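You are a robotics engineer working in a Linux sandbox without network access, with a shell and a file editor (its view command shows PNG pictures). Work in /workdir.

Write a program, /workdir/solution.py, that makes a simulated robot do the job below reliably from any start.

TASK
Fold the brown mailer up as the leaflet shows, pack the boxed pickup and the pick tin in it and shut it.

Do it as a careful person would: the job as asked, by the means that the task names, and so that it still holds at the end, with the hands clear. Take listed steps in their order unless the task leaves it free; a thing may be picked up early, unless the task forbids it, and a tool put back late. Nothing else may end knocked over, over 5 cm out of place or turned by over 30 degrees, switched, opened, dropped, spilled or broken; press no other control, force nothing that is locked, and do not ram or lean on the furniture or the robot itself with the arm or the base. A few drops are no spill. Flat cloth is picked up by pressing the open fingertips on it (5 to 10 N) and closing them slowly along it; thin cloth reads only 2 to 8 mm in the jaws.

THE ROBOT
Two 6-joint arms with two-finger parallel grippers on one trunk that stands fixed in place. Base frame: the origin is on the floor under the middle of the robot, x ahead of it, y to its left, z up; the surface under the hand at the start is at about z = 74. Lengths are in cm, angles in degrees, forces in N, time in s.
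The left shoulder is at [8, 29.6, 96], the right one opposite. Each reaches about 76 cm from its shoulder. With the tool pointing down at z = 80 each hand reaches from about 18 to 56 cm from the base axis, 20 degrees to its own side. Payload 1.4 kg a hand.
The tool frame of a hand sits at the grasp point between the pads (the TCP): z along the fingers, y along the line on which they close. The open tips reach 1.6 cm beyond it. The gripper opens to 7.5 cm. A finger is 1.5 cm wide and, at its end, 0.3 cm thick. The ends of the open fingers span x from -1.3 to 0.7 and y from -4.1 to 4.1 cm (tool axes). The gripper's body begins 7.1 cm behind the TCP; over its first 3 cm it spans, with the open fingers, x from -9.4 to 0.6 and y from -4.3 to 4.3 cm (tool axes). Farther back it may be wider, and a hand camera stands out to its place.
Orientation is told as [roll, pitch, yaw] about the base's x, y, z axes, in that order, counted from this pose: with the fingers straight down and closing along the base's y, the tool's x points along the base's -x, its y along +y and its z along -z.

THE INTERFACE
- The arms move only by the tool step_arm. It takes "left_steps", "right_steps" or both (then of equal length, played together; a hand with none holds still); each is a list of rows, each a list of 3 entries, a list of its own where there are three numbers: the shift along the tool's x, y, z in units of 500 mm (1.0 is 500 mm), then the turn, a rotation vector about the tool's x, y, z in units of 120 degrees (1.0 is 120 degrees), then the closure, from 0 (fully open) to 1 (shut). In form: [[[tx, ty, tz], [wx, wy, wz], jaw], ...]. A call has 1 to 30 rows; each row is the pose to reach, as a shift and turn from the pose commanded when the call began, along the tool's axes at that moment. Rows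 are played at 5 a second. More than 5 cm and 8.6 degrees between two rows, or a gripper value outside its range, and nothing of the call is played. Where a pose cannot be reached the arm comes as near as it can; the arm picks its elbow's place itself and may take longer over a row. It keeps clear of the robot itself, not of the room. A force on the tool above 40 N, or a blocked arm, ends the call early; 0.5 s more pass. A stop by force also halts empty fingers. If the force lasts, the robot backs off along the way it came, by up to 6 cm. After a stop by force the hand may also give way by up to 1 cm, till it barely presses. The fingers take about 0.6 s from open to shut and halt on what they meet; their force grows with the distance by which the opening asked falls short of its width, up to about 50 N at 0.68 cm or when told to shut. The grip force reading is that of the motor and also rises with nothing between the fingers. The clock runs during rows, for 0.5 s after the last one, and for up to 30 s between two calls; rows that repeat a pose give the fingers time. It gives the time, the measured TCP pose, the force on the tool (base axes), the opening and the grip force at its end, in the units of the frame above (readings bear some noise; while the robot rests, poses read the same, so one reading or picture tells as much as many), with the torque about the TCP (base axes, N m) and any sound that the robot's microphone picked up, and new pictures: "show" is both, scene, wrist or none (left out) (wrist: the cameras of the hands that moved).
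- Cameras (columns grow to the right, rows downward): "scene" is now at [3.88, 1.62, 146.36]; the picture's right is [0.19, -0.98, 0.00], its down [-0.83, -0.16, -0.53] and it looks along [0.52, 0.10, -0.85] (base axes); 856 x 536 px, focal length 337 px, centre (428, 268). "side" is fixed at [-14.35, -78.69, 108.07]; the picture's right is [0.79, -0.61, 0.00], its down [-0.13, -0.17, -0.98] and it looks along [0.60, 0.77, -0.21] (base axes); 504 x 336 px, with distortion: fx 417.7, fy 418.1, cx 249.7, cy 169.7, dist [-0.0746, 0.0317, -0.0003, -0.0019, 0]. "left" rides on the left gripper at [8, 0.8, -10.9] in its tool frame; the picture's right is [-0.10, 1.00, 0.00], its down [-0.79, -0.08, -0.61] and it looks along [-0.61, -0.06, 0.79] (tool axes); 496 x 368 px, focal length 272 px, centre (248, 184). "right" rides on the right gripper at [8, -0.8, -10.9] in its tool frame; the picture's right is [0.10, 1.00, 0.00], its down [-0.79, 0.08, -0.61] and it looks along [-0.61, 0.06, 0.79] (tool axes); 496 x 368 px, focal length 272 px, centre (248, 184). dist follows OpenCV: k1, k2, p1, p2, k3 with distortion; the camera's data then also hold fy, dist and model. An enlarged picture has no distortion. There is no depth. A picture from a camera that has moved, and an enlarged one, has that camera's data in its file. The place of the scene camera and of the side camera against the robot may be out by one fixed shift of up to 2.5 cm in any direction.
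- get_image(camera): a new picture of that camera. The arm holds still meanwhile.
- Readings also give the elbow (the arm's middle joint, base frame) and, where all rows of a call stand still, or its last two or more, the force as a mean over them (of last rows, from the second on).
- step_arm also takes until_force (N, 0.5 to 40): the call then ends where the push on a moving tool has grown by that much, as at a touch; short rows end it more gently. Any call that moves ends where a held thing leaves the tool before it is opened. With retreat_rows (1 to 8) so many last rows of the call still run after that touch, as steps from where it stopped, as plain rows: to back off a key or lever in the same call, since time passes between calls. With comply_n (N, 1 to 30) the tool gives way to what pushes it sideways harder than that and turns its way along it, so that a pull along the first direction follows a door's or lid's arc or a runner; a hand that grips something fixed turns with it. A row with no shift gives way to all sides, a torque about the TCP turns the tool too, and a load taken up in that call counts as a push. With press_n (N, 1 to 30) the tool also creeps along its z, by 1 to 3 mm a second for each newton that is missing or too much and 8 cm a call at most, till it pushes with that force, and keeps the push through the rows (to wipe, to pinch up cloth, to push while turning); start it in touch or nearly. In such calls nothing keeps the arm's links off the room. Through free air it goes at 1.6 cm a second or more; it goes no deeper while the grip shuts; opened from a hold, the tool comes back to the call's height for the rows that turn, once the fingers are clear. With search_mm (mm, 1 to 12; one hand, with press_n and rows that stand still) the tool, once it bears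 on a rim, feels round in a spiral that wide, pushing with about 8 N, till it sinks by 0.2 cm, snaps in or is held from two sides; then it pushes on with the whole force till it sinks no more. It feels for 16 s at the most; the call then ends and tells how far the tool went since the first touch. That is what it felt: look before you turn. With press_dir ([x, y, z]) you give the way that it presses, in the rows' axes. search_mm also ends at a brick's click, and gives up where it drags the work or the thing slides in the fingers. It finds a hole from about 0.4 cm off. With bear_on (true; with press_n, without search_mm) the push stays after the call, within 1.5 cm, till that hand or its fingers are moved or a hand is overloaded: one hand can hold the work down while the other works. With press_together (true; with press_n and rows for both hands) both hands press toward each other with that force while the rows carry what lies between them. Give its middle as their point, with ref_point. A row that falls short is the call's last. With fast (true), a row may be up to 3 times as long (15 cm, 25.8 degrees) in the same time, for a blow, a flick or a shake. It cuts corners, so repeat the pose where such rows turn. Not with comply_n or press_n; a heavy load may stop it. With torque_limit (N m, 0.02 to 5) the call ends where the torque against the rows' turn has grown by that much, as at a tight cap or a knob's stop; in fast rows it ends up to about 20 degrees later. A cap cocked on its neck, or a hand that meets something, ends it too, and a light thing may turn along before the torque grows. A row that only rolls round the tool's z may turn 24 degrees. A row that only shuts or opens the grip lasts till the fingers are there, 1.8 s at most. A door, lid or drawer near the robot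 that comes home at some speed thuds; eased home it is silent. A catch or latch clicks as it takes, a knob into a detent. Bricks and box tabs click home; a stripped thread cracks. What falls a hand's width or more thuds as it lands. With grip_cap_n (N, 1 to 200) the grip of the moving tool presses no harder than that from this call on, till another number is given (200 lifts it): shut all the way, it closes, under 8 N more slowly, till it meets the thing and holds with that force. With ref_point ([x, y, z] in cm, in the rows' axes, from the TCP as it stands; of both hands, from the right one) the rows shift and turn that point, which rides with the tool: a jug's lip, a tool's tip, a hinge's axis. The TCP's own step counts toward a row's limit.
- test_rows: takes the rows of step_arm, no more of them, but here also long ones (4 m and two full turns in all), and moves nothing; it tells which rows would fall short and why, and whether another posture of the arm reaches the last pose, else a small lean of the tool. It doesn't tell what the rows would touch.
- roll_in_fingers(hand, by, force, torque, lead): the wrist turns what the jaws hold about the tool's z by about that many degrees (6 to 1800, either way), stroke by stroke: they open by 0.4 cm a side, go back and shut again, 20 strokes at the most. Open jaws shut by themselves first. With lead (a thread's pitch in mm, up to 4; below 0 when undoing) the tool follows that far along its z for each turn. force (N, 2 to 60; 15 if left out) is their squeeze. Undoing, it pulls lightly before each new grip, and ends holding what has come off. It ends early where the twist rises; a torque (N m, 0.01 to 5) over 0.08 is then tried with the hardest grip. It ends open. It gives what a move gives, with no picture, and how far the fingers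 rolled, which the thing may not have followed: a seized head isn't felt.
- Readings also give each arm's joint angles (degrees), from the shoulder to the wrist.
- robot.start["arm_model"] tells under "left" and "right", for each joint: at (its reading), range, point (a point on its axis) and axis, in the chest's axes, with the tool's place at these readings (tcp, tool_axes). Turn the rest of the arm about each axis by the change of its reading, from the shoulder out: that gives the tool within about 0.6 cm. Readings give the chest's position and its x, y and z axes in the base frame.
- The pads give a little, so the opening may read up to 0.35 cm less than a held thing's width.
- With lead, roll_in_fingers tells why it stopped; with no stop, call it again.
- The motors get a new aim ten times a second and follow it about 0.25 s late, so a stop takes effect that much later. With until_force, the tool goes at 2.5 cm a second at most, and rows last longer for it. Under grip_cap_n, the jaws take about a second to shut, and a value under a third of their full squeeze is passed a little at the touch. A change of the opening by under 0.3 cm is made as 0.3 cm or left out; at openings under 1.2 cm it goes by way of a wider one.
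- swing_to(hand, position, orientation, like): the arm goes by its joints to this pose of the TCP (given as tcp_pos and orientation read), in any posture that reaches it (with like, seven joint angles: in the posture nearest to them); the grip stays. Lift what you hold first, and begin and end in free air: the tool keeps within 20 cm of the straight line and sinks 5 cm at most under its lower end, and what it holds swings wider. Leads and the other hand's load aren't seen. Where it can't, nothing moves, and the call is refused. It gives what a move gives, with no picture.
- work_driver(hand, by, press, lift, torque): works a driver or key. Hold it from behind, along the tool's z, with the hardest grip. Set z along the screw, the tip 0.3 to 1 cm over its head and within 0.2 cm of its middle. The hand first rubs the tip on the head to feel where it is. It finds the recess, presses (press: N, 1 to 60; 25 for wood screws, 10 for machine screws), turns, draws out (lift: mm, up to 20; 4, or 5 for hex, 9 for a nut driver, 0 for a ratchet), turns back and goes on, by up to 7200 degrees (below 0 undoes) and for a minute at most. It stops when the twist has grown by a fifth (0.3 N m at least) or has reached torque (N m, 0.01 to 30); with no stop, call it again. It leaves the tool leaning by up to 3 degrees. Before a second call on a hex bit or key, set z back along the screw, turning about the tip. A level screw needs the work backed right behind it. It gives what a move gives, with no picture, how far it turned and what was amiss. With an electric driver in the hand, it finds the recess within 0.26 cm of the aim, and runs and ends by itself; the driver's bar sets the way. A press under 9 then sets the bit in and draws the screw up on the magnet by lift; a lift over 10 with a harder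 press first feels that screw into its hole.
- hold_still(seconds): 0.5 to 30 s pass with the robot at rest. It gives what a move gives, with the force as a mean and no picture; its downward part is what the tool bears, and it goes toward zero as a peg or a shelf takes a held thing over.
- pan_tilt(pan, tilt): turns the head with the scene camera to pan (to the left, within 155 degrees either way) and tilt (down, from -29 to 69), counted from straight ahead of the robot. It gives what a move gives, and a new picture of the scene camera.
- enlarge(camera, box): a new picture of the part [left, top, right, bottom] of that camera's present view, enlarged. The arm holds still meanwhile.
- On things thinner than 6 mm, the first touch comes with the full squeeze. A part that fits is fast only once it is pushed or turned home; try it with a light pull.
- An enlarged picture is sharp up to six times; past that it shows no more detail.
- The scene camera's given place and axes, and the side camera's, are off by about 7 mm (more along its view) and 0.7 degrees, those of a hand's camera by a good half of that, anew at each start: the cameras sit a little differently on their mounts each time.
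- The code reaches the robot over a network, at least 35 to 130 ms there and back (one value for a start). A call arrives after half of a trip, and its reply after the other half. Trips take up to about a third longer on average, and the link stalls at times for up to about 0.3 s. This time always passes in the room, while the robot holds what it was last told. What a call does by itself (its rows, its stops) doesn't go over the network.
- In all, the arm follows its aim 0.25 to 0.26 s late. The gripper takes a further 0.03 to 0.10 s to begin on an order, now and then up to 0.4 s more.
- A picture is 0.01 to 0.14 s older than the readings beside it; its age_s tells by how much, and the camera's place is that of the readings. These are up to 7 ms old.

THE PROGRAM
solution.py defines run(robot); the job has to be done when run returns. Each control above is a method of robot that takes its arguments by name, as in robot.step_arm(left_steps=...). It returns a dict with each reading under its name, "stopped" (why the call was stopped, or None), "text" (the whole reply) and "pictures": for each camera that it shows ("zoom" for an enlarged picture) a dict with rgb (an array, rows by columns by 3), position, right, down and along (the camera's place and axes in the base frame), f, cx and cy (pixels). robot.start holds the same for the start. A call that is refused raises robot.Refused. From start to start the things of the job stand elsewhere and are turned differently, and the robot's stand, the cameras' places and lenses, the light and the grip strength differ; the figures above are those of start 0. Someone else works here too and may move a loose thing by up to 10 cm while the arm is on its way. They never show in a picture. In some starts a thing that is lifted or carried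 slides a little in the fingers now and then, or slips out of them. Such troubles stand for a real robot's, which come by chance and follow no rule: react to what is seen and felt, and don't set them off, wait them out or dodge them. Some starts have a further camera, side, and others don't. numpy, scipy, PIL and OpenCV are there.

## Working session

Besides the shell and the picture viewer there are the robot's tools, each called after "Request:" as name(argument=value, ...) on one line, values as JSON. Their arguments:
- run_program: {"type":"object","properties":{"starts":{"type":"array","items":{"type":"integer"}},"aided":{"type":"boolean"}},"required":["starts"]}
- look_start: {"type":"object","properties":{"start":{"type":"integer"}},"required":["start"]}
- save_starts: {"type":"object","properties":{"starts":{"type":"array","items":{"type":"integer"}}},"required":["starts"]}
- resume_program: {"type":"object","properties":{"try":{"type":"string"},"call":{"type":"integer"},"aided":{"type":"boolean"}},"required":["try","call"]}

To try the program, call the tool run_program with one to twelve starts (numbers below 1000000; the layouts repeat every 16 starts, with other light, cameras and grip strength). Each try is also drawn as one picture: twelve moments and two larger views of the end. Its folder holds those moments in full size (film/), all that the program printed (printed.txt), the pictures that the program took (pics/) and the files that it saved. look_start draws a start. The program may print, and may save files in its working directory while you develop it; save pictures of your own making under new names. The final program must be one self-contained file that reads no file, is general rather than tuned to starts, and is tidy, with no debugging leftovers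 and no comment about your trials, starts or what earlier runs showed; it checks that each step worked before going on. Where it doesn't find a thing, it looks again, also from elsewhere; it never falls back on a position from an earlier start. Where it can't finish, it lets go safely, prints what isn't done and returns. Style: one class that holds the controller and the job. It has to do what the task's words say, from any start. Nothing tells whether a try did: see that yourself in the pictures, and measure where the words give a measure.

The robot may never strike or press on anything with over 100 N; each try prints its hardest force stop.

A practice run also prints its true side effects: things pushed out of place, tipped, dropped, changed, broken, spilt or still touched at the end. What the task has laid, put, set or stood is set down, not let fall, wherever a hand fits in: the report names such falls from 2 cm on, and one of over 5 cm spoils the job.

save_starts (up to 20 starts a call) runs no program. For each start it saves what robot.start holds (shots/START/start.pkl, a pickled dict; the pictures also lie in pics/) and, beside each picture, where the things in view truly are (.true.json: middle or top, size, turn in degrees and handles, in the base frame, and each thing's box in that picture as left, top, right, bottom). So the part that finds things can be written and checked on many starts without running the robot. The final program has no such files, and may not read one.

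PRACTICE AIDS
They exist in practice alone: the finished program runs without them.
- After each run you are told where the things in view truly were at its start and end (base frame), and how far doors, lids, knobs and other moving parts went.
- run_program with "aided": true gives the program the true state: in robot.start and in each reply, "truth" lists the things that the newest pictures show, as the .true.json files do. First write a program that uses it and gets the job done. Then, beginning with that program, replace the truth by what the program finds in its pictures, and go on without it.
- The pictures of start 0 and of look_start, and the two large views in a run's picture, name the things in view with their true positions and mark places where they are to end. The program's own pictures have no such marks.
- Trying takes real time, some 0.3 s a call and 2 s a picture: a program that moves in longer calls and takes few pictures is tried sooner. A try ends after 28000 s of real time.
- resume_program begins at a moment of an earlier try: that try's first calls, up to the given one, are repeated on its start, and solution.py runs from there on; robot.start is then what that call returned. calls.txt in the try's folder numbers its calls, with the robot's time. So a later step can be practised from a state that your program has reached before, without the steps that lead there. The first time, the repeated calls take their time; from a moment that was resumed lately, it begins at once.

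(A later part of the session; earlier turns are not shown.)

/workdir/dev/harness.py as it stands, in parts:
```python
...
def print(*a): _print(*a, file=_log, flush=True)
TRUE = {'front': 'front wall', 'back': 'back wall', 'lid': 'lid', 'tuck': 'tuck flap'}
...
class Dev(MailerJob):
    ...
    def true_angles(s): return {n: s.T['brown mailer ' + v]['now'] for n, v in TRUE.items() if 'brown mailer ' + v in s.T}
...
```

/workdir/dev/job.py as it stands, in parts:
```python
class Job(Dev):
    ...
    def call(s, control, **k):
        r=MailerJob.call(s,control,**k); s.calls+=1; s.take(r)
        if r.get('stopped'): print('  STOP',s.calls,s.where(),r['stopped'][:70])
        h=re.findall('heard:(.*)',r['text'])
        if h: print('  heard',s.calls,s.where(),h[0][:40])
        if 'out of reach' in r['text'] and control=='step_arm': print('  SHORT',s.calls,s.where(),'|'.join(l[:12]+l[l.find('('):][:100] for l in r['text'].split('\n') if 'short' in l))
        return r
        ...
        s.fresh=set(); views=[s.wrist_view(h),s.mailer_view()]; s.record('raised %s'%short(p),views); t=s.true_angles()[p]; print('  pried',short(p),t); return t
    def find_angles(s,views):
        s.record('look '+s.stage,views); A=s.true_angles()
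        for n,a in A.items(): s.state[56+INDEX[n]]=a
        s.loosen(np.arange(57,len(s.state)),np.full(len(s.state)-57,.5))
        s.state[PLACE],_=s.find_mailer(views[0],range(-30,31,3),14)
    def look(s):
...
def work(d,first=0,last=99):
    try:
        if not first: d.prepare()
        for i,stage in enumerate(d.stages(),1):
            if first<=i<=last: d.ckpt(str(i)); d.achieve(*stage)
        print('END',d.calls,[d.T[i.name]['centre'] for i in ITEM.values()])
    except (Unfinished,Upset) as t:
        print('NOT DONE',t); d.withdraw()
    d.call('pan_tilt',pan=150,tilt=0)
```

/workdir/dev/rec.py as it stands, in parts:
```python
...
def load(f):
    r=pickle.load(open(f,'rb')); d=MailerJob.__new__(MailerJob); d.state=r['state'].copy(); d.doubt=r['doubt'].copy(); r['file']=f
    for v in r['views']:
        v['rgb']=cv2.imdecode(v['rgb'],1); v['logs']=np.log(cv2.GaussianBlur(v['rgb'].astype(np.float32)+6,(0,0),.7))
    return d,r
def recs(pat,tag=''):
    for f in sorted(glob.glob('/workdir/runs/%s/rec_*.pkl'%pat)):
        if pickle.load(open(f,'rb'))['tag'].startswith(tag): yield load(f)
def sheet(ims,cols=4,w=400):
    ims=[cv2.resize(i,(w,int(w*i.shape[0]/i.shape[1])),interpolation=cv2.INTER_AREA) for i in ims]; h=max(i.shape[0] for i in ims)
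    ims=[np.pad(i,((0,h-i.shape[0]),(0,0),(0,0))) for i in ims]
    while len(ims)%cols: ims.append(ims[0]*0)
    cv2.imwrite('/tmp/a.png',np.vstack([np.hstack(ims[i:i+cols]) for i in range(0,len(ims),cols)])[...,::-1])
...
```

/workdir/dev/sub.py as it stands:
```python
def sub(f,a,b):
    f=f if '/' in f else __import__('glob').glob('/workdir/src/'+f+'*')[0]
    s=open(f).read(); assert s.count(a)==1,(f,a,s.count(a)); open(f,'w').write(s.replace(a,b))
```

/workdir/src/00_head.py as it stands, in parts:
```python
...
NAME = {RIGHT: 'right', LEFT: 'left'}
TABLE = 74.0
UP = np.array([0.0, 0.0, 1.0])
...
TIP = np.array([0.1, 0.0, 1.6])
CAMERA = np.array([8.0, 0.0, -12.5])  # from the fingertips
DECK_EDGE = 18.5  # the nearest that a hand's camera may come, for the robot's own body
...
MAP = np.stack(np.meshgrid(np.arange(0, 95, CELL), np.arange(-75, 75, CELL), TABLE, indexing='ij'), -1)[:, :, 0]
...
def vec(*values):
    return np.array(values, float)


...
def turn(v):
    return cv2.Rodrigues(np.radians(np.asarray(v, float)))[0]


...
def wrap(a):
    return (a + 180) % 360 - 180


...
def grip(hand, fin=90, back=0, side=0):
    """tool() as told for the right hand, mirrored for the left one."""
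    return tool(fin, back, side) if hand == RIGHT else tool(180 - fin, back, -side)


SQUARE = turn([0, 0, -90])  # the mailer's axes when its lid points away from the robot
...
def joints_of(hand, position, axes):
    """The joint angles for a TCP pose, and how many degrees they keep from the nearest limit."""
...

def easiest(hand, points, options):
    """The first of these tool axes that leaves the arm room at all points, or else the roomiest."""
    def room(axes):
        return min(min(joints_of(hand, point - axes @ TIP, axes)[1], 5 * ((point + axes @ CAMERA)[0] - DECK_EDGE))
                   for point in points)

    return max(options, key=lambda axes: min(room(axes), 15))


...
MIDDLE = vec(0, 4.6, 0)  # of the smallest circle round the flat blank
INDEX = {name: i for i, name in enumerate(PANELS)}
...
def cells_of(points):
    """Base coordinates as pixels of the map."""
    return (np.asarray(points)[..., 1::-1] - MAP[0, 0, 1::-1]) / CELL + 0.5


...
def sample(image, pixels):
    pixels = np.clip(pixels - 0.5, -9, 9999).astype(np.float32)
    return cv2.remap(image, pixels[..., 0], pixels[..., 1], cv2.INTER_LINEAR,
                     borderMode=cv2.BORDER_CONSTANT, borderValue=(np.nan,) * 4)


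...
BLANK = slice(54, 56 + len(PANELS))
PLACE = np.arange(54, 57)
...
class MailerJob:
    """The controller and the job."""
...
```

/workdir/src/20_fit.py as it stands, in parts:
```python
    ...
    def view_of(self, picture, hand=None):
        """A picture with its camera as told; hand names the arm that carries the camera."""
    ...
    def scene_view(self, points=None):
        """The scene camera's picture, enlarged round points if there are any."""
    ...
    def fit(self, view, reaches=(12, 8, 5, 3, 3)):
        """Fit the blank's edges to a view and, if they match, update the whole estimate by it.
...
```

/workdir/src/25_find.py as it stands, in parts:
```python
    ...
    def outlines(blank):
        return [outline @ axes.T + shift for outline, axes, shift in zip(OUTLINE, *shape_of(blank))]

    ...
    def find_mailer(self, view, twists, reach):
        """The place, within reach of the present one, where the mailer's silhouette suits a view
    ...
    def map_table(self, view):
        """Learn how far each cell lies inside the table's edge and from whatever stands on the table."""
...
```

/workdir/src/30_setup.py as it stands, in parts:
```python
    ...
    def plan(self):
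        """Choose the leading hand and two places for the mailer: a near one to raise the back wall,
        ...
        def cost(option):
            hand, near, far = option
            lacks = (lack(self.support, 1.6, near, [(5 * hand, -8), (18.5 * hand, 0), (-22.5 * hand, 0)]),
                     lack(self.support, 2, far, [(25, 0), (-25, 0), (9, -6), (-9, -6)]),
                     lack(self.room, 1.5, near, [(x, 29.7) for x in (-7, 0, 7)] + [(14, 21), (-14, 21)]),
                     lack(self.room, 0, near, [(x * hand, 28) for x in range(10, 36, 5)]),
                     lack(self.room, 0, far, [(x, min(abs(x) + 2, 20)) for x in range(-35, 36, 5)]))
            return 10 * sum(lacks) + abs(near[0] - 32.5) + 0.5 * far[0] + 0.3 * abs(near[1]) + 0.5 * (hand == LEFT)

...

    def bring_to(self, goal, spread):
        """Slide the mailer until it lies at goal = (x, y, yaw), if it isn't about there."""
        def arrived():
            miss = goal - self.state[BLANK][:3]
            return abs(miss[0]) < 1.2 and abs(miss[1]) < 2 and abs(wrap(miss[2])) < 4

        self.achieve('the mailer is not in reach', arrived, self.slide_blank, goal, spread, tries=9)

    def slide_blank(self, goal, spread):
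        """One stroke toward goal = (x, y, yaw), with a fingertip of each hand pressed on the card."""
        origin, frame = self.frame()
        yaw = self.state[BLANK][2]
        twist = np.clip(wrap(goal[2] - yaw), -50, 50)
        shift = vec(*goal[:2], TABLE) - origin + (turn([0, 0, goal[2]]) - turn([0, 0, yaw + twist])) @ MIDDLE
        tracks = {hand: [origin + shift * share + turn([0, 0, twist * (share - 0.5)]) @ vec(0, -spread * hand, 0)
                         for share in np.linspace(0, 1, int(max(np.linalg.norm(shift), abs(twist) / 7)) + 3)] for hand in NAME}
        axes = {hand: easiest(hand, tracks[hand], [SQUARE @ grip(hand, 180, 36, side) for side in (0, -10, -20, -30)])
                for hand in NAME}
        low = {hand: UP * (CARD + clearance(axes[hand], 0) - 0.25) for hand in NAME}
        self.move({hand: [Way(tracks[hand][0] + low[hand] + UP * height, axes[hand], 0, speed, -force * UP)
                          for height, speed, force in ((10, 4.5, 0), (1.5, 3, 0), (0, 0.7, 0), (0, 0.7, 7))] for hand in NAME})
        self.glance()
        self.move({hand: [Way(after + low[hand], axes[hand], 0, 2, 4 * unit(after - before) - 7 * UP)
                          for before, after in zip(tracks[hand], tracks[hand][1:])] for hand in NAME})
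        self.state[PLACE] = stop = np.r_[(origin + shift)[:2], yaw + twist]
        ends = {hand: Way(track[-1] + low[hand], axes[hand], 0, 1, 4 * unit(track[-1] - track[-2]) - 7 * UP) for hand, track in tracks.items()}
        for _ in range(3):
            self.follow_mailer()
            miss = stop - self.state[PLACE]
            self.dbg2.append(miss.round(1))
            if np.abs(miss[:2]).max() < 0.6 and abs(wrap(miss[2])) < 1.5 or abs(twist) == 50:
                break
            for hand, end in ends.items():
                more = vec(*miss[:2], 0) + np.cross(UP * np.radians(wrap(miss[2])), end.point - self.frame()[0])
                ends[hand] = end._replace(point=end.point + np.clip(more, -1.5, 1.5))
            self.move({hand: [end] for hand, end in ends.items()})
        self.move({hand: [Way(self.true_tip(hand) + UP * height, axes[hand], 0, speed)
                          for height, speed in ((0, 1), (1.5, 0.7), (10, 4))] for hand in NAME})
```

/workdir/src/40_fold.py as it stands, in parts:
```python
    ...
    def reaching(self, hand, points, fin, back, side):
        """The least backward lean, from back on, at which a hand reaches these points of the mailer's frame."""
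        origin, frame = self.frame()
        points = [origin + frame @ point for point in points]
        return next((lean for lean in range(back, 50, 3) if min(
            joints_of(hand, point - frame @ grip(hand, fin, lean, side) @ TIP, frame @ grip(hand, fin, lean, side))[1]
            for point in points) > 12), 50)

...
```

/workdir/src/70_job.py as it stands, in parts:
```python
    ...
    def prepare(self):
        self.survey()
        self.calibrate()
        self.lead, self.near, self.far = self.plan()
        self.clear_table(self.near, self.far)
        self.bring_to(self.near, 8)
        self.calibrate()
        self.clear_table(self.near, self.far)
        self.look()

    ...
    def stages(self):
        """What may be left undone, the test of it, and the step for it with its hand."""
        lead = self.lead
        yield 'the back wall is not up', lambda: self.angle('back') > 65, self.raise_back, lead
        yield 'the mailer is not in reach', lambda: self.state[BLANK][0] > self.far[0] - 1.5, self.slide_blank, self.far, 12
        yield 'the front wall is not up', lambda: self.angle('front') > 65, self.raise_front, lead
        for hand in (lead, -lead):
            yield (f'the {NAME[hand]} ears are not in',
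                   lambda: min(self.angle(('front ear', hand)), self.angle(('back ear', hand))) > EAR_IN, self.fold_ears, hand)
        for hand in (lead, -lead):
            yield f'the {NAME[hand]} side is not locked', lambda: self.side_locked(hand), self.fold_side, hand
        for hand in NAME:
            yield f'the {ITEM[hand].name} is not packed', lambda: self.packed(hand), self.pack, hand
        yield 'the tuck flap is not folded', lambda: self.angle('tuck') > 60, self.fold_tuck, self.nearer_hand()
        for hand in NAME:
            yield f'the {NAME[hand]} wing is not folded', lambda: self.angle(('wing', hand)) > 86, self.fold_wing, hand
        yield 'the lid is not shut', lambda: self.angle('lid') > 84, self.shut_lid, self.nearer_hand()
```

```bash
cd /workdir; python3 - <<'E'
exec(open('dev/sub.py').read())
s=open('src/30_setup.py').read()
a=s.index("    def slide_blank("); b=s.index("        low = {hand")
s=s[:a]+'''    def stroke(self, goal):
        """Where one stroke toward goal leaves the blank, and the fingertips' tracks and axes for it.
        The farther apart they press, the better the blank turns; but the table has to bear them."""
        origin, frame = self.frame()
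        yaw = self.state[BLANK][2]
        wanted = wrap(goal[2] - yaw)
        way = 1 if wanted > 0 else -1
        askew = (way * (yaw + 90) + 55) % 90 - 55
        twist = way * min(abs(wanted), 45 - askew)
        middles = origin + frame @ MIDDLE, vec(*goal[:2], TABLE) + turn([0, 0, goal[2]]) @ MIDDLE
        across = np.round(frame.T @ turn([0, 0, way * askew]) @ (0, 1, 0))
        shares = np.linspace(0, 1, int(max(np.linalg.norm(middles[1] - middles[0]), abs(twist) / 4) / 2) + 3)
        for spread in (15, 12, 8):
            tracks = {hand: [middles[0] + (middles[1] - middles[0]) * share
                             - turn([0, 0, yaw + twist * share]) @ (hand * spread * across + abs(across[0]) * MIDDLE)
                             for share in shares] for hand in NAME}
            points = np.vstack(list(tracks.values()))
            if sample(self.support, cells_of(points)[None]).min() > 1 and 23.5 < points[:, 0].min() and points[:, 0].max() < 54:
                break
        axes = {hand: easiest(hand, tracks[hand], [SQUARE @ grip(hand, 180, 36, side) for side in (0, -10, -20, -30)])
                for hand in NAME}
        return np.r_[(middles[1] - turn([0, 0, yaw + twist]) @ MIDDLE)[:2], wrap(yaw + twist)], tracks, axes

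    def slide_blank(self, goal):
        """One stroke toward goal = (x, y, yaw), with a fingertip of each hand pressed on the card."""
        stop, tracks, axes = self.stroke(goal)
'''+s[b:]
s=s.replace("        self.state[PLACE] = stop = np.r_[(origin + shift)[:2], yaw + twist]\n","        self.state[PLACE] = stop\n")
s=s.replace(" or abs(twist) == 50:"," or abs(wrap(stop[2] - goal[2])) > 1:").replace("np.clip(more, -1.5, 1.5)","np.clip(more, -2, 2)")
s=s.replace("def bring_to(self, goal, spread):","def bring_to(self, goal):").replace("self.slide_blank, goal, spread, tries=9","self.slide_blank, goal, tries=7")
open('src/30_setup.py','w').write(s)
sub('70',"self.bring_to(self.near, 8)","self.bring_to(self.near)")
sub('70',"self.slide_blank, self.far, 12","self.slide_blank, self.far")
sub('/workdir/dev/job.py','''        s.record('look '+s.stage,views); A=s.true_angles()
''','''        s.refresh(); s.record('look '+s.stage,views); A=s.true_angles()
''')
sub('/workdir/dev/job.py','''    def find_angles(''','''    def refresh(s,panels=TRUE):
        for n in panels:
            if 'brown mailer '+TRUE[n] not in s.fresh and (s.stage[:3] not in('set','sli','') or n=='back'): s.scene_view(s.outlines(s.state[BLANK])[INDEX[n]].mean(0)[None])
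    def record(s,tag,views):
        super().record(tag,views); f='rec_%02d.pkl'%s.nrec; r=pickle.load(open(f,'rb')); r['fresh']=[n for n in TRUE if 'brown mailer '+TRUE[n] in s.fresh]; r['bias']=s.bias; pickle.dump(r,open(f,'wb'))
    def find_angles(''')
sub('/workdir/dev/job.py','''A=s.true_angles()
        for n,a in A.items(): s.state[56+INDEX[n]]=a
''','''A=s.true_angles()
        for n,a in A.items():
            if 'brown mailer '+TRUE[n] in s.fresh: s.state[56+INDEX[n]]=a
''')
sub('/workdir/dev/job.py',"    d.call('pan_tilt',pan=150,tilt=0)\n","")
E
cat > dev/s2.py <<'E'
exec(open('/workdir/dev/fake.py').read().split("if __name__")[0])
import pickle,json
class R: pass
for i in range(16):
    r=R(); r.start=pickle.load(open(f'/workdir/shots/{i}/start.pkl','rb')); m=MailerJob(r); v=m.view_of(m.scene); m.state[54:57]=38,0,0
    m.state[54:57],_=m.find_mailer(v,range(0,360,5),30); m.fit(v); m.map_table(v)
    if i==1: m.room=np.minimum(m.room,((78-MAP[...,0])*.753-(-10-MAP[...,1])*.659).astype(np.float32)); m.support=np.minimum((MAP[...,0]-19-MAP[...,1])*.707,MAP[...,0]-19).astype(np.float32)
    lead,near,far=m.plan(); out=[i,lead,near[:2],far[0]]
    for k in range(4):
        stop,tr,ax=m.stroke(near); pts=np.vstack(list(tr.values()))
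        sl=min(joints_of(h,p+UP*z-ax[h]@TIP,ax[h])[1] for h in NAME for p in tr[h] for z in (0,10))
        out.append('| tw%.0f sp%.0f x%.0f..%.0f sup%.0f ik%.0f'%(wrap(stop[2]-m.state[56]),np.linalg.norm(tr[1][0]-tr[-1][0])/2,pts[:,0].min(),pts[:,0].max(),sample(m.support,cells_of(pts)[None]).min(),sl)); m.state[54:57]=stop
        if abs(wrap(stop[2]+90))<1: break
    print(*out)
E
time python3 dev/s2.py
```

```text
0 1 [36.  0.] 38.0 | tw33 sp15 x35..52 sup9 ik23
1 -1 [32.5 -8. ] 38.0 | tw29 sp12 x32..49 sup3 ik39 | tw90 sp15 x26..48 sup3 ik22 | tw45 sp12 x25..42 sup6 ik21
2 1 [32.5  0. ] 38.0 | tw29 sp15 x29..43 sup7 ik29
3 1 [32.5  0. ] 38.0 | tw81 sp15 x26..48 sup9 ik25 | tw45 sp12 x25..42 sup7 ik29
4 1 [32.5  0. ] 38.0 | tw71 sp15 x26..48 sup5 ik-15 | tw45 sp12 x25..42 sup5 ik29
5 -1 [38.  0.] 38.0 | tw21 sp15 x38..54 sup9 ik29
6 1 [32.5  0. ] 38.0 | tw34 sp15 x26..43 sup5 ik20
7 -1 [32.5 12. ] 38.0 | tw3 sp15 x24..32 sup8 ik2
8 -1 [32.5  0. ] 38.0 | tw-13 sp15 x32..38 sup10 ik35
9 1 [35.  0.] 38.0 | tw19 sp15 x35..48 sup10 ik18
10 -1 [ 31.5 -10. ] 38.0 | tw5 sp15 x28..32 sup11 ik22
11 1 [32.5  0. ] 38.0 | tw21 sp15 x28..39 sup8 ik29
12 1 [30.  0.] 38.0 | tw-5 sp15 x29..31 sup9 ik27
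13 1 [32.5  8. ] 38.0 | tw-10 sp15 x32..38 sup14 ik28
14 1 [32.5  0. ] 38.0 | tw16 sp15 x32..47 sup10 ik37
15 1 [32.5  0. ] 38.0 | tw-55 sp15 x26..48 sup7 ik25 | tw-45 sp12 x25..42 sup6 ik29
real	0m10.463s
user	0m10.522s
sys	0m0.110s
```

```bash
cd /workdir; python3 - <<'E'
exec(open('dev/sub.py').read())
sub('30','''            points = np.vstack(list(tracks.values()))
            if sample(self.support, cells_of(points)[None]).min() > 1 and 23.5 < points[:, 0].min() and points[:, 0].max() < 54:
                break
        axes = {hand: easiest(hand, tracks[hand], [SQUARE @ grip(hand, 180, 36, side) for side in (0, -10, -20, -30)])
                for hand in NAME}
''','''            axes = {hand: easiest(hand, tracks[hand], [SQUARE @ grip(hand, 180, 36, side) for side in (0, -10, -20, -30, -40)])
                    for hand in NAME}
            if all(room(hand, track, axes[hand]) > 8 and sample(self.support, cells_of(track)[None]).min() > 1
                   for hand, track in tracks.items()):
                break
''')
sub('00','''def easiest(hand, points, options):
    """The first of these tool axes that leaves the arm room at all points, or else the roomiest."""
    def room(axes):
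        return min(min(joints_of(hand, point - axes @ TIP, axes)[1], 5 * ((point + axes @ CAMERA)[0] - DECK_EDGE))
                   for point in points)

    return max(options, key=lambda axes: min(room(axes), 15))
''','''def room(hand, points, axes):
    """The least margin, in degrees of a joint, that an arm keeps with its fingertips at these points."""
    return min(min(joints_of(hand, point - axes @ TIP, axes)[1], 5 * (min(point[0] - 3, (point + axes @ CAMERA)[0]) - DECK_EDGE))
               for point in points)


def easiest(hand, points, options):
    """The first of these tool axes that leaves the arm room at all points, or else the roomiest."""
    return max(options, key=lambda axes: min(room(hand, points, axes), 15))
''')
sub('40','''        return next((lean for lean in range(back, 50, 3) if min(
            joints_of(hand, point - frame @ grip(hand, fin, lean, side) @ TIP, frame @ grip(hand, fin, lean, side))[1]
            for point in points) > 12), 50)''','''        return next((lean for lean in range(back, 50, 3) if room(hand, points, frame @ grip(hand, fin, lean, side)) > 12), 50)''')
E
sed -i 's/self\.room/self.clearing/g' src/*.py; sed -i 's/m\.room/m.clearing/g' dev/s2.py; python3 dev/s2.py | sed -n '2p;4,6p;8p;16p'; dev/mk full
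```

```text
1 -1 [32.5 -8. ] 38.0 | tw29 sp12 x32..49 sup3 ik39 | tw90 sp15 x26..48 sup3 ik22 | tw45 sp15 x23..44 sup4 ik15
3 1 [32.5  0. ] 38.0 | tw81 sp15 x26..48 sup9 ik25 | tw45 sp15 x23..44 sup5 ik22
4 1 [32.5  0. ] 38.0 | tw71 sp8 x29..43 sup8 ik4 | tw45 sp15 x23..44 sup3 ik22
5 -1 [38.  0.] 38.0 | tw21 sp15 x38..54 sup9 ik29
7 -1 [32.5 12. ] 38.0 | tw3 sp12 x24..32 sup8 ik12
15 1 [32.5  0. ] 38.0 | tw-55 sp15 x26..48 sup7 ik25 | tw-45 sp15 x23..44 sup4 ik22
```

Request:
run_program(starts=[13,5,1], aided=true)

```text
start 13: the program ran to its end; ended at 468 s after 271 calls; force stops 0; side effects: none; picture: runs/068_start13/film.png
truly, at the start (base frame, cm): brown mailer middle [35.2, -3.3, 74.1], turned -79.0 degrees; boxed pickup middle [46.8, 24.4, 75.3], turned -12.0 degrees; brown mailer inside top [35.6, -3.2, 74.3], turned -79.0 degrees; pick tin middle [36.5, -35.6, 74.8], turned 139.0 degrees; brown mailer left outer wall middle [32.9, 9.3, 74.1], turned to -0.0 degrees (shut 90.0, open 0.0); brown mailer left wall top middle [32.2, 13.0, 74.1], turned to 0.0 degrees (shut 90.0, open 0.0); brown mailer left front ear middle [24.3, 6.4, 74.1], turned to -0.0 degrees (shut 90.0, open 0.0); brown mailer left inner wall middle [31.5, 16.6, 74.1], turned to 0.0 degrees (shut 90.0, open 0.0); brown mailer left back ear middle [41.9, 9.6, 74.1], turned to 0.0 degrees (shut 90.0, open 0.0); brown mailer front wall middle [26.3, -5.0, 74.1], turned to 0.0 degrees (shut 90.0, open 0.0); brown mailer back wall middle [44.2, -1.6, 74.1], turned to -0.0 degrees (shut 90.0, open 0.0); brown mailer right wall top middle [38.3, -19.6, 74.1], turned to 0.0 degrees (shut 90.0, open 0.0); brown mailer right inner wall middle [38.9, -23.3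, 74.1], turned to 0.0 degrees (shut 90.0, open 0.0); brown mailer right front ear middle [28.5, -16.3, 74.1], turned to -0.0 degrees (shut 90.0, open 0.0); brown mailer right outer wall middle [37.6, -15.9, 74.1], turned to -0.0 degrees (shut 90.0, open 0.0); brown mailer left lid wing middle [51.0, 10.6, 74.1], turned to 0.0 degrees (shut 90.0, open 0.0)
truly, at the end (base frame, cm): brown mailer middle [47.1, 0.2, 74.1], turned -106.0 degrees; boxed pickup middle [41.4, 42.5, 75.3], turned 20.0 degrees; brown mailer inside top [47.5, 0.1, 74.3], turned -106.0 degrees; pick tin middle [41.4, -40.1, 74.8], turned 129.0 degrees; brown mailer right wall top middle [43.3, -13.2, 79.6], turned to 32.1 degrees (shut 90.0, open 0.0); brown mailer right inner wall middle [44.1, -10.4, 81.6], turned to 71.5 degrees (shut 90.0, open 0.0); brown mailer right lid wing middle [53.4, -12.7, 85.9], turned to 12.7 degrees (shut 90.0, open 0.0); brown mailer right outer wall middle [43.9, -10.9, 76.7], turned to 48.3 degrees (shut 90.0, open 0.0); brown mailer right front ear middle [41.0, -7.5, 77.9], turned to 87.1 degrees (shut 90.0, open 0.0); brown mailer left front ear middle [46.0, 9.9, 77.9], turned to 90.2 degrees (shut 90.0, open 0.0); brown mailer right back ear middle [48.9, -9.8, 78.2], turned to 85.5 degrees (shut 90.0, open 0.0); brown mailer left inner wall middle [52.7, 19.8, 74.3], turned to 1.0 degrees (shut 90.0, open 0.0); brown mailer left wall top middle [51.6, 16.2, 74.2], turned to 1.0 degrees (shut 90.0, open 0.0); brown mailer left outer wall middle [50.6, 12.6, 74.2], turned to 0.4 degrees (shut 90.0, open 0.0); brown mailer left lid wing middle [59.7, 7.8, 85.7], turned to 1.3 degrees (shut 90.0, open 0.0); brown mailer tuck flap middle [59.7, -3.4, 93.7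], turned to 0.2 degrees (shut 90.0, open 0.0)
truly, parts that move: brown mailer left outer wall turns from 90 (shut) to 0 (open) degrees: -0 at the start, -0 to 2.8 on the way, 0.4 at the end; brown mailer left wall top turns from 90 (shut) to 0 (open) degrees: 0 at the start, -0.4 to 1.1 on the way, 1 at the end; brown mailer left front ear turns from 90 (shut) to 0 (open) degrees: -0 at the start, -0.6 to 155.2 on the way, 90.2 at the end; brown mailer left inner wall turns from 90 (shut) to 0 (open) degrees: 0 at the start, 0 to 1 on the way, 1 at the end; brown mailer left back ear turns from 90 (shut) to 0 (open) degrees: 0 at the start, -6.9 to 147 on the way, 85.8 at the end; brown mailer front wall turns from 90 (shut) to 0 (open) degrees: 0 at the start, 0 to 134.6 on the way, 80 at the end; brown mailer back wall turns from 90 (shut) to 0 (open) degrees: -0 at the start, -0.1 to 93.4 on the way, 68.1 at the end; brown mailer right wall top turns from 90 (shut) to 0 (open) degrees: 0 at the start, 0 to 61.7 on the way, 32.1 at the end

start 5: the program ran to its end; ended at 453 s after 254 calls; force stops 0; side effects: none; picture: runs/068_start5/film.png
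truly, at the start (base frame, cm): brown mailer middle [45.9, -4.2, 74.1], turned -112.0 degrees; boxed pickup middle [37.8, 30.5, 75.3], turned 118.0 degrees; brown mailer inside top [46.3, -4.3, 74.3], turned -112.0 degrees; pick tin middle [44.9, -31.8, 74.8], turned 54.0 degrees; brown mailer left front ear middle [41.8, 9.8, 74.1], turned to -0.0 degrees (shut 90.0, open 0.0); brown mailer front wall middle [37.5, -0.8, 74.1], turned to 0.0 degrees (shut 90.0, open 0.0); brown mailer left outer wall middle [50.6, 7.7, 74.1], turned to -0.0 degrees (shut 90.0, open 0.0); brown mailer left wall top middle [52.0, 11.2, 74.1], turned to 0.0 degrees (shut 90.0, open 0.0); brown mailer left inner wall middle [53.4, 14.7, 74.1], turned to 0.0 degrees (shut 90.0, open 0.0); brown mailer right front ear middle [33.3, -11.5, 74.1], turned to -0.0 degrees (shut 90.0, open 0.0); brown mailer right inner wall middle [38.4, -23.0, 74.1], turned to 0.0 degrees (shut 90.0, open 0.0); brown mailer left back ear middle [58.5, 3.2, 74.1], turned to 0.0 degrees (shut 90.0, open 0.0); brown mailer right wall top middle [39.7, -19.6, 74.1], turned to 0.0 degrees (shut 90.0, open 0.0); brown mailer right outer wall middle [41.1, -16.1, 74.1], turned to -0.0 degrees (shut 90.0, open 0.0); brown mailer back wall middle [54.4, -7.6, 74.1], turned to -0.0 degrees (shut 90.0, open 0.0); brown mailer right back ear middle [49.9, -18.2, 74.1], turned to 0.0 degrees (shut 90.0, open 0.0)
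truly, at the end (base frame, cm): brown mailer middle [29.5, 5.4, 79.4], turned -97.0 degrees; boxed pickup middle [41.9, 42.1, 75.3], turned -161.0 degrees; pick tin middle [40.5, -40.6, 74.8], turned 36.0 degrees; brown mailer right inner wall middle [27.2, -14.8, 79.5], turned to 1.0 degrees (shut 90.0, open 0.0); brown mailer left front ear middle [32.4, 14.3, 85.4], turned to 85.1 degrees (shut 90.0, open 0.0); brown mailer left wall top middle [35.8, 19.2, 81.4], turned to 30.1 degrees (shut 90.0, open 0.0); brown mailer right wall top middle [27.5, -11.0, 79.4], turned to 0.9 degrees (shut 90.0, open 0.0); brown mailer left outer wall middle [33.1, 16.9, 80.3], turned to 43.3 degrees (shut 90.0, open 0.0); brown mailer left inner wall middle [37.9, 16.5, 82.4], turned to 65.1 degrees (shut 90.0, open 0.0); brown mailer right front ear middle [30.2, -3.8, 85.4], turned to 88.1 degrees (shut 90.0, open 0.0); brown mailer right outer wall middle [27.9, -7.3, 79.4], turned to 0.6 degrees (shut 90.0, open 0.0); brown mailer front wall middle [29.5, 5.4, 87.1], turned to 64.8 degrees (shut 90.0, open 0.0); brown mailer left back ear middle [36.1, 13.9, 76.7], turned to 85.0 degrees (shut 90.0, open 0.0); brown mailer right back ear middle [33.9, -4.4, 76.7], turned to 85.6 degrees (shut 90.0, open 0.0); brown mailer right lid wing middle [42.7, -7.0, 74.3], turned to 0.2 degrees (shut 90.0, open 0.0); brown mailer left lid wing middle [45.3, 14.3, 74.8], turned to 12.5 degrees (shut 90.0, open 0.0)
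truly, parts that move: brown mailer left front ear turns from 90 (shut) to 0 (open) degrees: -0 at the start, -0 to 148.9 on the way, 85.1 at the end; brown mailer front wall turns from 90 (shut) to 0 (open) degrees: 0 at the start, 0 to 115.2 on the way, 64.8 at the end; brown mailer left outer wall turns from 90 (shut) to 0 (open) degrees: -0 at the start, -0 to 93.4 on the way, 43.3 at the end; brown mailer left wall top turns from 90 (shut) to 0 (open) degrees: 0 at the start, -0.2 to 56.9 on the way, 30.1 at the end; brown mailer left inner wall turns from 90 (shut) to 0 (open) degrees: 0 at the start, 0 to 110 on the way, 65.1 at the end; brown mailer right front ear turns from 90 (shut) to 0 (open) degrees: -0 at the start, -0 to 150.7 on the way, 88.1 at the end; brown mailer right inner wall turns from 90 (shut) to 0 (open) degrees: 0 at the start, 0 to 1 on the way, 1 at the end; brown mailer left back ear turns from 90 (shut) to 0 (open) degrees: 0 at the start, -7.1 to 147.3 on the way, 85 at the end

start 1: the program ran to its end; ended at 532 s after 303 calls; force stops 1, the hardest at 50 N; side effects: none; picture: runs/068_start1/film.png
truly, at the start (base frame, cm): brown mailer middle [40.9, 5.4, 74.1], turned 106.0 degrees; boxed pickup middle [60.8, 30.8, 75.3], turned 137.0 degrees; brown mailer inside top [40.5, 5.2, 74.3], turned 106.0 degrees; pick tin middle [42.8, -31.2, 74.8], turned 137.0 degrees; brown mailer left back ear middle [35.6, -8.2, 74.1], turned to 0.0 degrees (shut 90.0, open 0.0); brown mailer left lid wing middle [26.7, -10.1, 74.1], turned to 0.0 degrees (shut 90.0, open 0.0); brown mailer left outer wall middle [44.5, -6.9, 74.1], turned to -0.0 degrees (shut 90.0, open 0.0); brown mailer back wall middle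 [32.2, 2.8, 74.1], turned to -0.0 degrees (shut 90.0, open 0.0); brown mailer lid middle [23.6, 0.2, 74.1], turned to -0.0 degrees (shut 90.0, open 0.0); brown mailer left wall top middle [45.6, -10.6, 74.1], turned to 0.0 degrees (shut 90.0, open 0.0); brown mailer left inner wall middle [46.6, -14.1, 74.1], turned to 0.0 degrees (shut 90.0, open 0.0); brown mailer tuck flap middle [15.4, -2.2, 74.1], turned to -0.0 degrees (shut 90.0, open 0.0); brown mailer left front ear middle [52.8, -3.2, 74.1], turned to -0.0 degrees (shut 90.0, open 0.0); brown mailer right lid wing middle [20.6, 10.6, 74.1], turned to -0.0 degrees (shut 90.0, open 0.0); brown mailer right back ear middle [29.0, 13.9, 74.1], turned to -0.0 degrees (shut 90.0, open 0.0); brown mailer front wall middle [49.6, 7.9, 74.1], turned to 0.0 degrees (shut 90.0, open 0.0)
truly, at the end (base frame, cm): brown mailer middle [27.2, -3.1, 79.4], turned -112.0 degrees; boxed pickup middle [55.8, 35.3, 75.3], turned -160.0 degrees; brown mailer inside top [27.5, -3.2, 79.1], turned -112.0 degrees; pick tin middle [41.6, -51.5, 74.8], turned 119.0 degrees; brown mailer right front ear middle [25.7, -12.3, 84.8], turned to 87.7 degrees (shut 90.0, open 0.0); brown mailer right outer wall middle [22.5, -15.0, 79.4], turned to 1.0 degrees (shut 90.0, open 0.0); brown mailer right wall top middle [21.2, -18.6, 79.4], turned to 1.3 degrees (shut 90.0, open 0.0); brown mailer right inner wall middle [20.0, -22.1, 79.5], turned to 1.3 degrees (shut 90.0, open 0.0); brown mailer front wall middle [27.6, -3.3, 86.8], turned to 72.8 degrees (shut 90.0, open 0.0); brown mailer right back ear middle [28.9, -13.7, 76.7], turned to 85.5 degrees (shut 90.0, open 0.0); brown mailer right lid wing middle [36.7, -18.5, 74.2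], turned to -0.1 degrees (shut 90.0, open 0.0); brown mailer back wall middle [32.4, -5.2, 74.2], turned to 67.1 degrees (shut 90.0, open 0.0); brown mailer left front ear middle [32.4, 4.7, 84.8], turned to 85.8 degrees (shut 90.0, open 0.0); brown mailer left wall top middle [37.1, 7.9, 81.5], turned to 18.2 degrees (shut 90.0, open 0.0); brown mailer lid middle [40.7, -8.5, 74.2], turned to 0.5 degrees (shut 90.0, open 0.0); brown mailer left outer wall middle [33.7, 6.7, 80.4], turned to 49.8 degrees (shut 90.0, open 0.0)
truly, parts that move: brown mailer left back ear turns from 90 (shut) to 0 (open) degrees: 0 at the start, -7.1 to 146.2 on the way, 85.4 at the end; brown mailer left lid wing turns from 90 (shut) to 0 (open) degrees: 0 at the start, 0 to 33.7 on the way, 13.9 at the end; brown mailer left outer wall turns from 90 (shut) to 0 (open) degrees: -0 at the start, -0 to 89.6 on the way, 49.8 at the end; brown mailer back wall turns from 90 (shut) to 0 (open) degrees: -0 at the start, -0.2 to 92.6 on the way, 67.1 at the end; brown mailer lid turns from 90 (shut) to 0 (open) degrees: -0 at the start, -0 to 15.8 on the way, 0.5 at the end; brown mailer left wall top turns from 90 (shut) to 0 (open) degrees: 0 at the start, 0 to 36.1 on the way, 18.2 at the end; brown mailer left inner wall turns from 90 (shut) to 0 (open) degrees: 0 at the start, 0 to 113.5 on the way, 66 at the end; brown mailer tuck flap turns from 90 (shut) to 0 (open) degrees: -0 at the start, -0 to 0.2 on the way, 0.1 at the end
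```

```bash
cd /workdir; dev/l 3 | grep -v '^set_aside\|^  set\|^cal'
```

```text
== runs/068_start1
plan -1 [ 33. -12.] [ 38. -12.]
  item 1 [-0.   0.2  0. ] 0.01
  item -1 [ 0.3 -0.1 -0.3] 0.05
  miss [-0.3 -1.8  7. ]
slide_blank 68 t86 (40.9 -6.6 128) err -0.1 0.2 -0.3 fit 0.8 0.7 0.6 | 
  miss [-4.4 -2.5 34. ]
slide_blank 77 t99 (38.4 -5.8 -169) err -0.1 0.2 -0.1 fit 0.9 0.6 0.7 | 
  miss [-2.5 -1.6 18. ]
slide_blank 86 t110 (36.2 -6.7 -151) err -0.0 0.1 -0.3 fit 0.9 0.7 0.6 | 
  miss [-1.7 -0.6  9. ]
slide_blank 95 t121 (35.6 -7.8 -144) err -0.0 0.1 0.0 fit 0.9 0.7 0.5 | 
  STOP 96 slide_blank:839 stopped in row 13 (right hand): the force on the tool passed its limit
  upset stopped in row 13 (right hand): the force on the tool passed its limit at 50 N (the readings are from after the stop); the commanded pose is now the measured one w 0.01 0.0
slide_blank 102 t132 (35.6 -7.8 -144) err -0.0 0.1 -0.0 fit 0.9 0.7 0.5 | 
  miss [-1.7 -0.4 13.8] [-1.6  0.2  7. ] [-1.   0.3  3.3]
slide_blank 117 t147 (32.9 -11.8 -90) err -0.0 0.2 -0.4 fit 0.9 0.6 0.7 | 
  pried Lw 12.7
raise_backL 184 t274 (31.7 -13.2 -90) err 0.1 0.1 0.3 fit 0.7 0.4 0.6 | front?=18 back?=50 lid?=3 Lw=14
  miss [ 1.   0.3 -0.2] [ 0.   0.  -0.5]
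slide_blank 196 t286 (37.6 -11.7 -90) err 0.2 0.1 0.6 fit 0.8 0.4 0.5 | 
raise_frontL 212 t322 (38.1 -12.1 -91) err 0.3 0.2 0.0 fit 0.7 0.5 0.5 | front?=79 back?=73
fold_earsL 232 t373 (38.1 -12.1 -91) err 0.2 0.2 0.1 fit 0.4 0.3 0.4 | front?=70 back?=61 Lfe=88 Lbe=86
IK 234 right slack -0 [-20.  57. 101. 204. -44. -44.]
IK 238 right slack -1 [ -26.   -5.  124.  185.  -43. -119.]
fold_earsR 252 t425 (38.0 -12.0 -91) err 0.2 0.1 0.0 fit 0.5 0.4 0.4 | Rfe=90 Rbe=86
  pried Li 13.3
  STOP 291 park:757 stopped in row 2 (left hand): the held thing left the tool; the comman
fold_sideL 297 t518 (27.2 -3.1 -112) err -5.5 -0.2 14.9 fit 0.0 0.0 0.0 | front=73 back=67 Lo=50 Lt=18 Li=66
  SHORT 298 hold_down:874 right hand o(row 15: the arm would meet the robot's body; short by 1.7 cm and 0.0 degrees)
  upset a pose is out of reach w 0.0 7.5
  SHORT 301 park:757 right hand o(row 6: the arm would meet the robot's body; short by 1.5 cm and 5.0 degrees)
NOT DONE a pose is out of reach
  upset a pose is out of reach w 3.09 7.5
  SHORT 302 withdraw:1264 right hand o(row 3: the arm would meet the robot's body; short by 1.1 cm and 0.0 degrees)
== runs/068_start13
plan 1 [32.5  0. ] [38.  0.]
  item 1 [-0.2  0.   0. ] 0.02
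  item -1 [ 0.2 -0.2  0.1] 0.06
  miss [-1.6  1.  -5.3] [-0.8 -0.1 -2.5] [-0.2 -0.3 -0.5]
slide_blank 75 t85 (31.9 0.0 -90) err 0.0 0.0 0.8 fit 0.9 0.7 0.7 | 
  pried Rw 11.1
raise_backR 142 t208 (31.2 1.1 -89) err 0.1 -0.2 -0.7 fit 0.8 0.5 0.4 | front?=18 back?=53 lid?=4 Rw=13
  miss [ 1.9 -0.2 -2.1] [0.  0.  0.1]
slide_blank 154 t220 (37.7 -0.1 -91) err 0.1 -0.2 -0.0 fit 0.7 0.4 0.4 | 
raise_frontR 170 t255 (38.0 0.0 -90) err 0.1 -0.1 -0.0 fit 0.7 0.5 0.5 | front?=79 back?=75
fold_earsR 190 t305 (37.9 0.1 -90) err 0.1 -0.2 -0.1 fit 0.4 0.4 0.3 | front?=71 back?=63 Rfe=91 Rbe=86
fold_earsL 210 t354 (37.9 0.0 -90) err 0.1 -0.1 -0.0 fit 0.5 0.4 0.4 | Lfe=91 Lbe=86
  pried Ri 14.0
  STOP 247 press_tabs:978 stopped in row 4 (right hand): the held thing left the tool; the comma
fold_sideR 257 t447 (41.2 -0.4 -89) err -1.7 0.8 -4.0 fit 0.0 0.0 0.0 | front=80 back?=80 Rfe=87 Ro=48 Rt=32 Ri=72
  MOVED 259 glance:1430 err -7.6 0.2 13.0
  upset the mailer has moved w 7.49 0.0
fold_sideR 269 t463 (47.1 0.2 -106) err 0.1 -0.1 -0.2 fit 0.5 0.4 0.5 | back?=68
NOT DONE the right side is not locked
  upset the right side is not locked w 7.49 7.49
== runs/068_start5
plan -1 [38.  0.] [38.  0.]
  item 1 [0.3 0.1 0. ] 0.02
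  item -1 [-0.4 -0.4  0.1] 0.06
  miss [-2.7  0.2  7.5] [-1.8  0.1  5.3] [-0.9  0.1  3.4]
slide_blank 76 t91 (37.0 -0.6 -92) err 0.1 -0.1 0.2 fit 0.8 0.6 0.6 | 
  pried Lw 10.3
raise_backL 143 t216 (36.6 -1.3 -91) err -0.0 0.2 -0.8 fit 0.5 0.5 0.4 | front?=18 back?=52 lid?=5 Lw=13
raise_frontL 159 t252 (37.9 -1.5 -94) err 0.0 0.2 -0.6 fit 0.3 0.3 0.4 | front?=67 back?=75
fold_earsL 179 t301 (37.9 -1.5 -94) err 0.0 0.2 -0.6 fit 0.3 0.3 0.4 | front?=61 back?=63 Lfe=88 Lbe=86
fold_earsR 199 t351 (37.9 -1.5 -94) err 0.0 0.2 -0.6 fit 0.4 0.4 0.4 | Rfe=89 Rbe=86
  pried Li 12.4
fold_sideL 241 t436 (29.5 5.4 -97) err -6.6 -2.2 14.3 fit 0.0 0.0 0.0 | front=65 back=66 Lo=43 Lt=30 Li=65
  SHORT 242 hold_down:874 right hand o(row 13: the arm would meet the robot's body; short by 1.2 cm and 0.0 degrees)
  upset a pose is out of reach w 0.0 7.49
fold_sideL 252 t448 (29.5 5.4 -97) err -5.1 -1.2 11.3 fit 0.0 0.0 0.0 | 
NOT DONE the left side is not locked
  upset the left side is not locked w 7.45 7.49
```

```bash
cd /workdir; python3 - <<'E'
exec(open('dev/rec.py').read())
ims=[]
for d,r in recs('068_start13','look'):
    if r['tag'][5:] in ('raise_backR','fold_earsL','fold_sideR') and len(ims)<9:
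        ims+=[v['rgb'] for v in r['views']]
sheet(ims,3,500)
E
```

```text
(no output)
```

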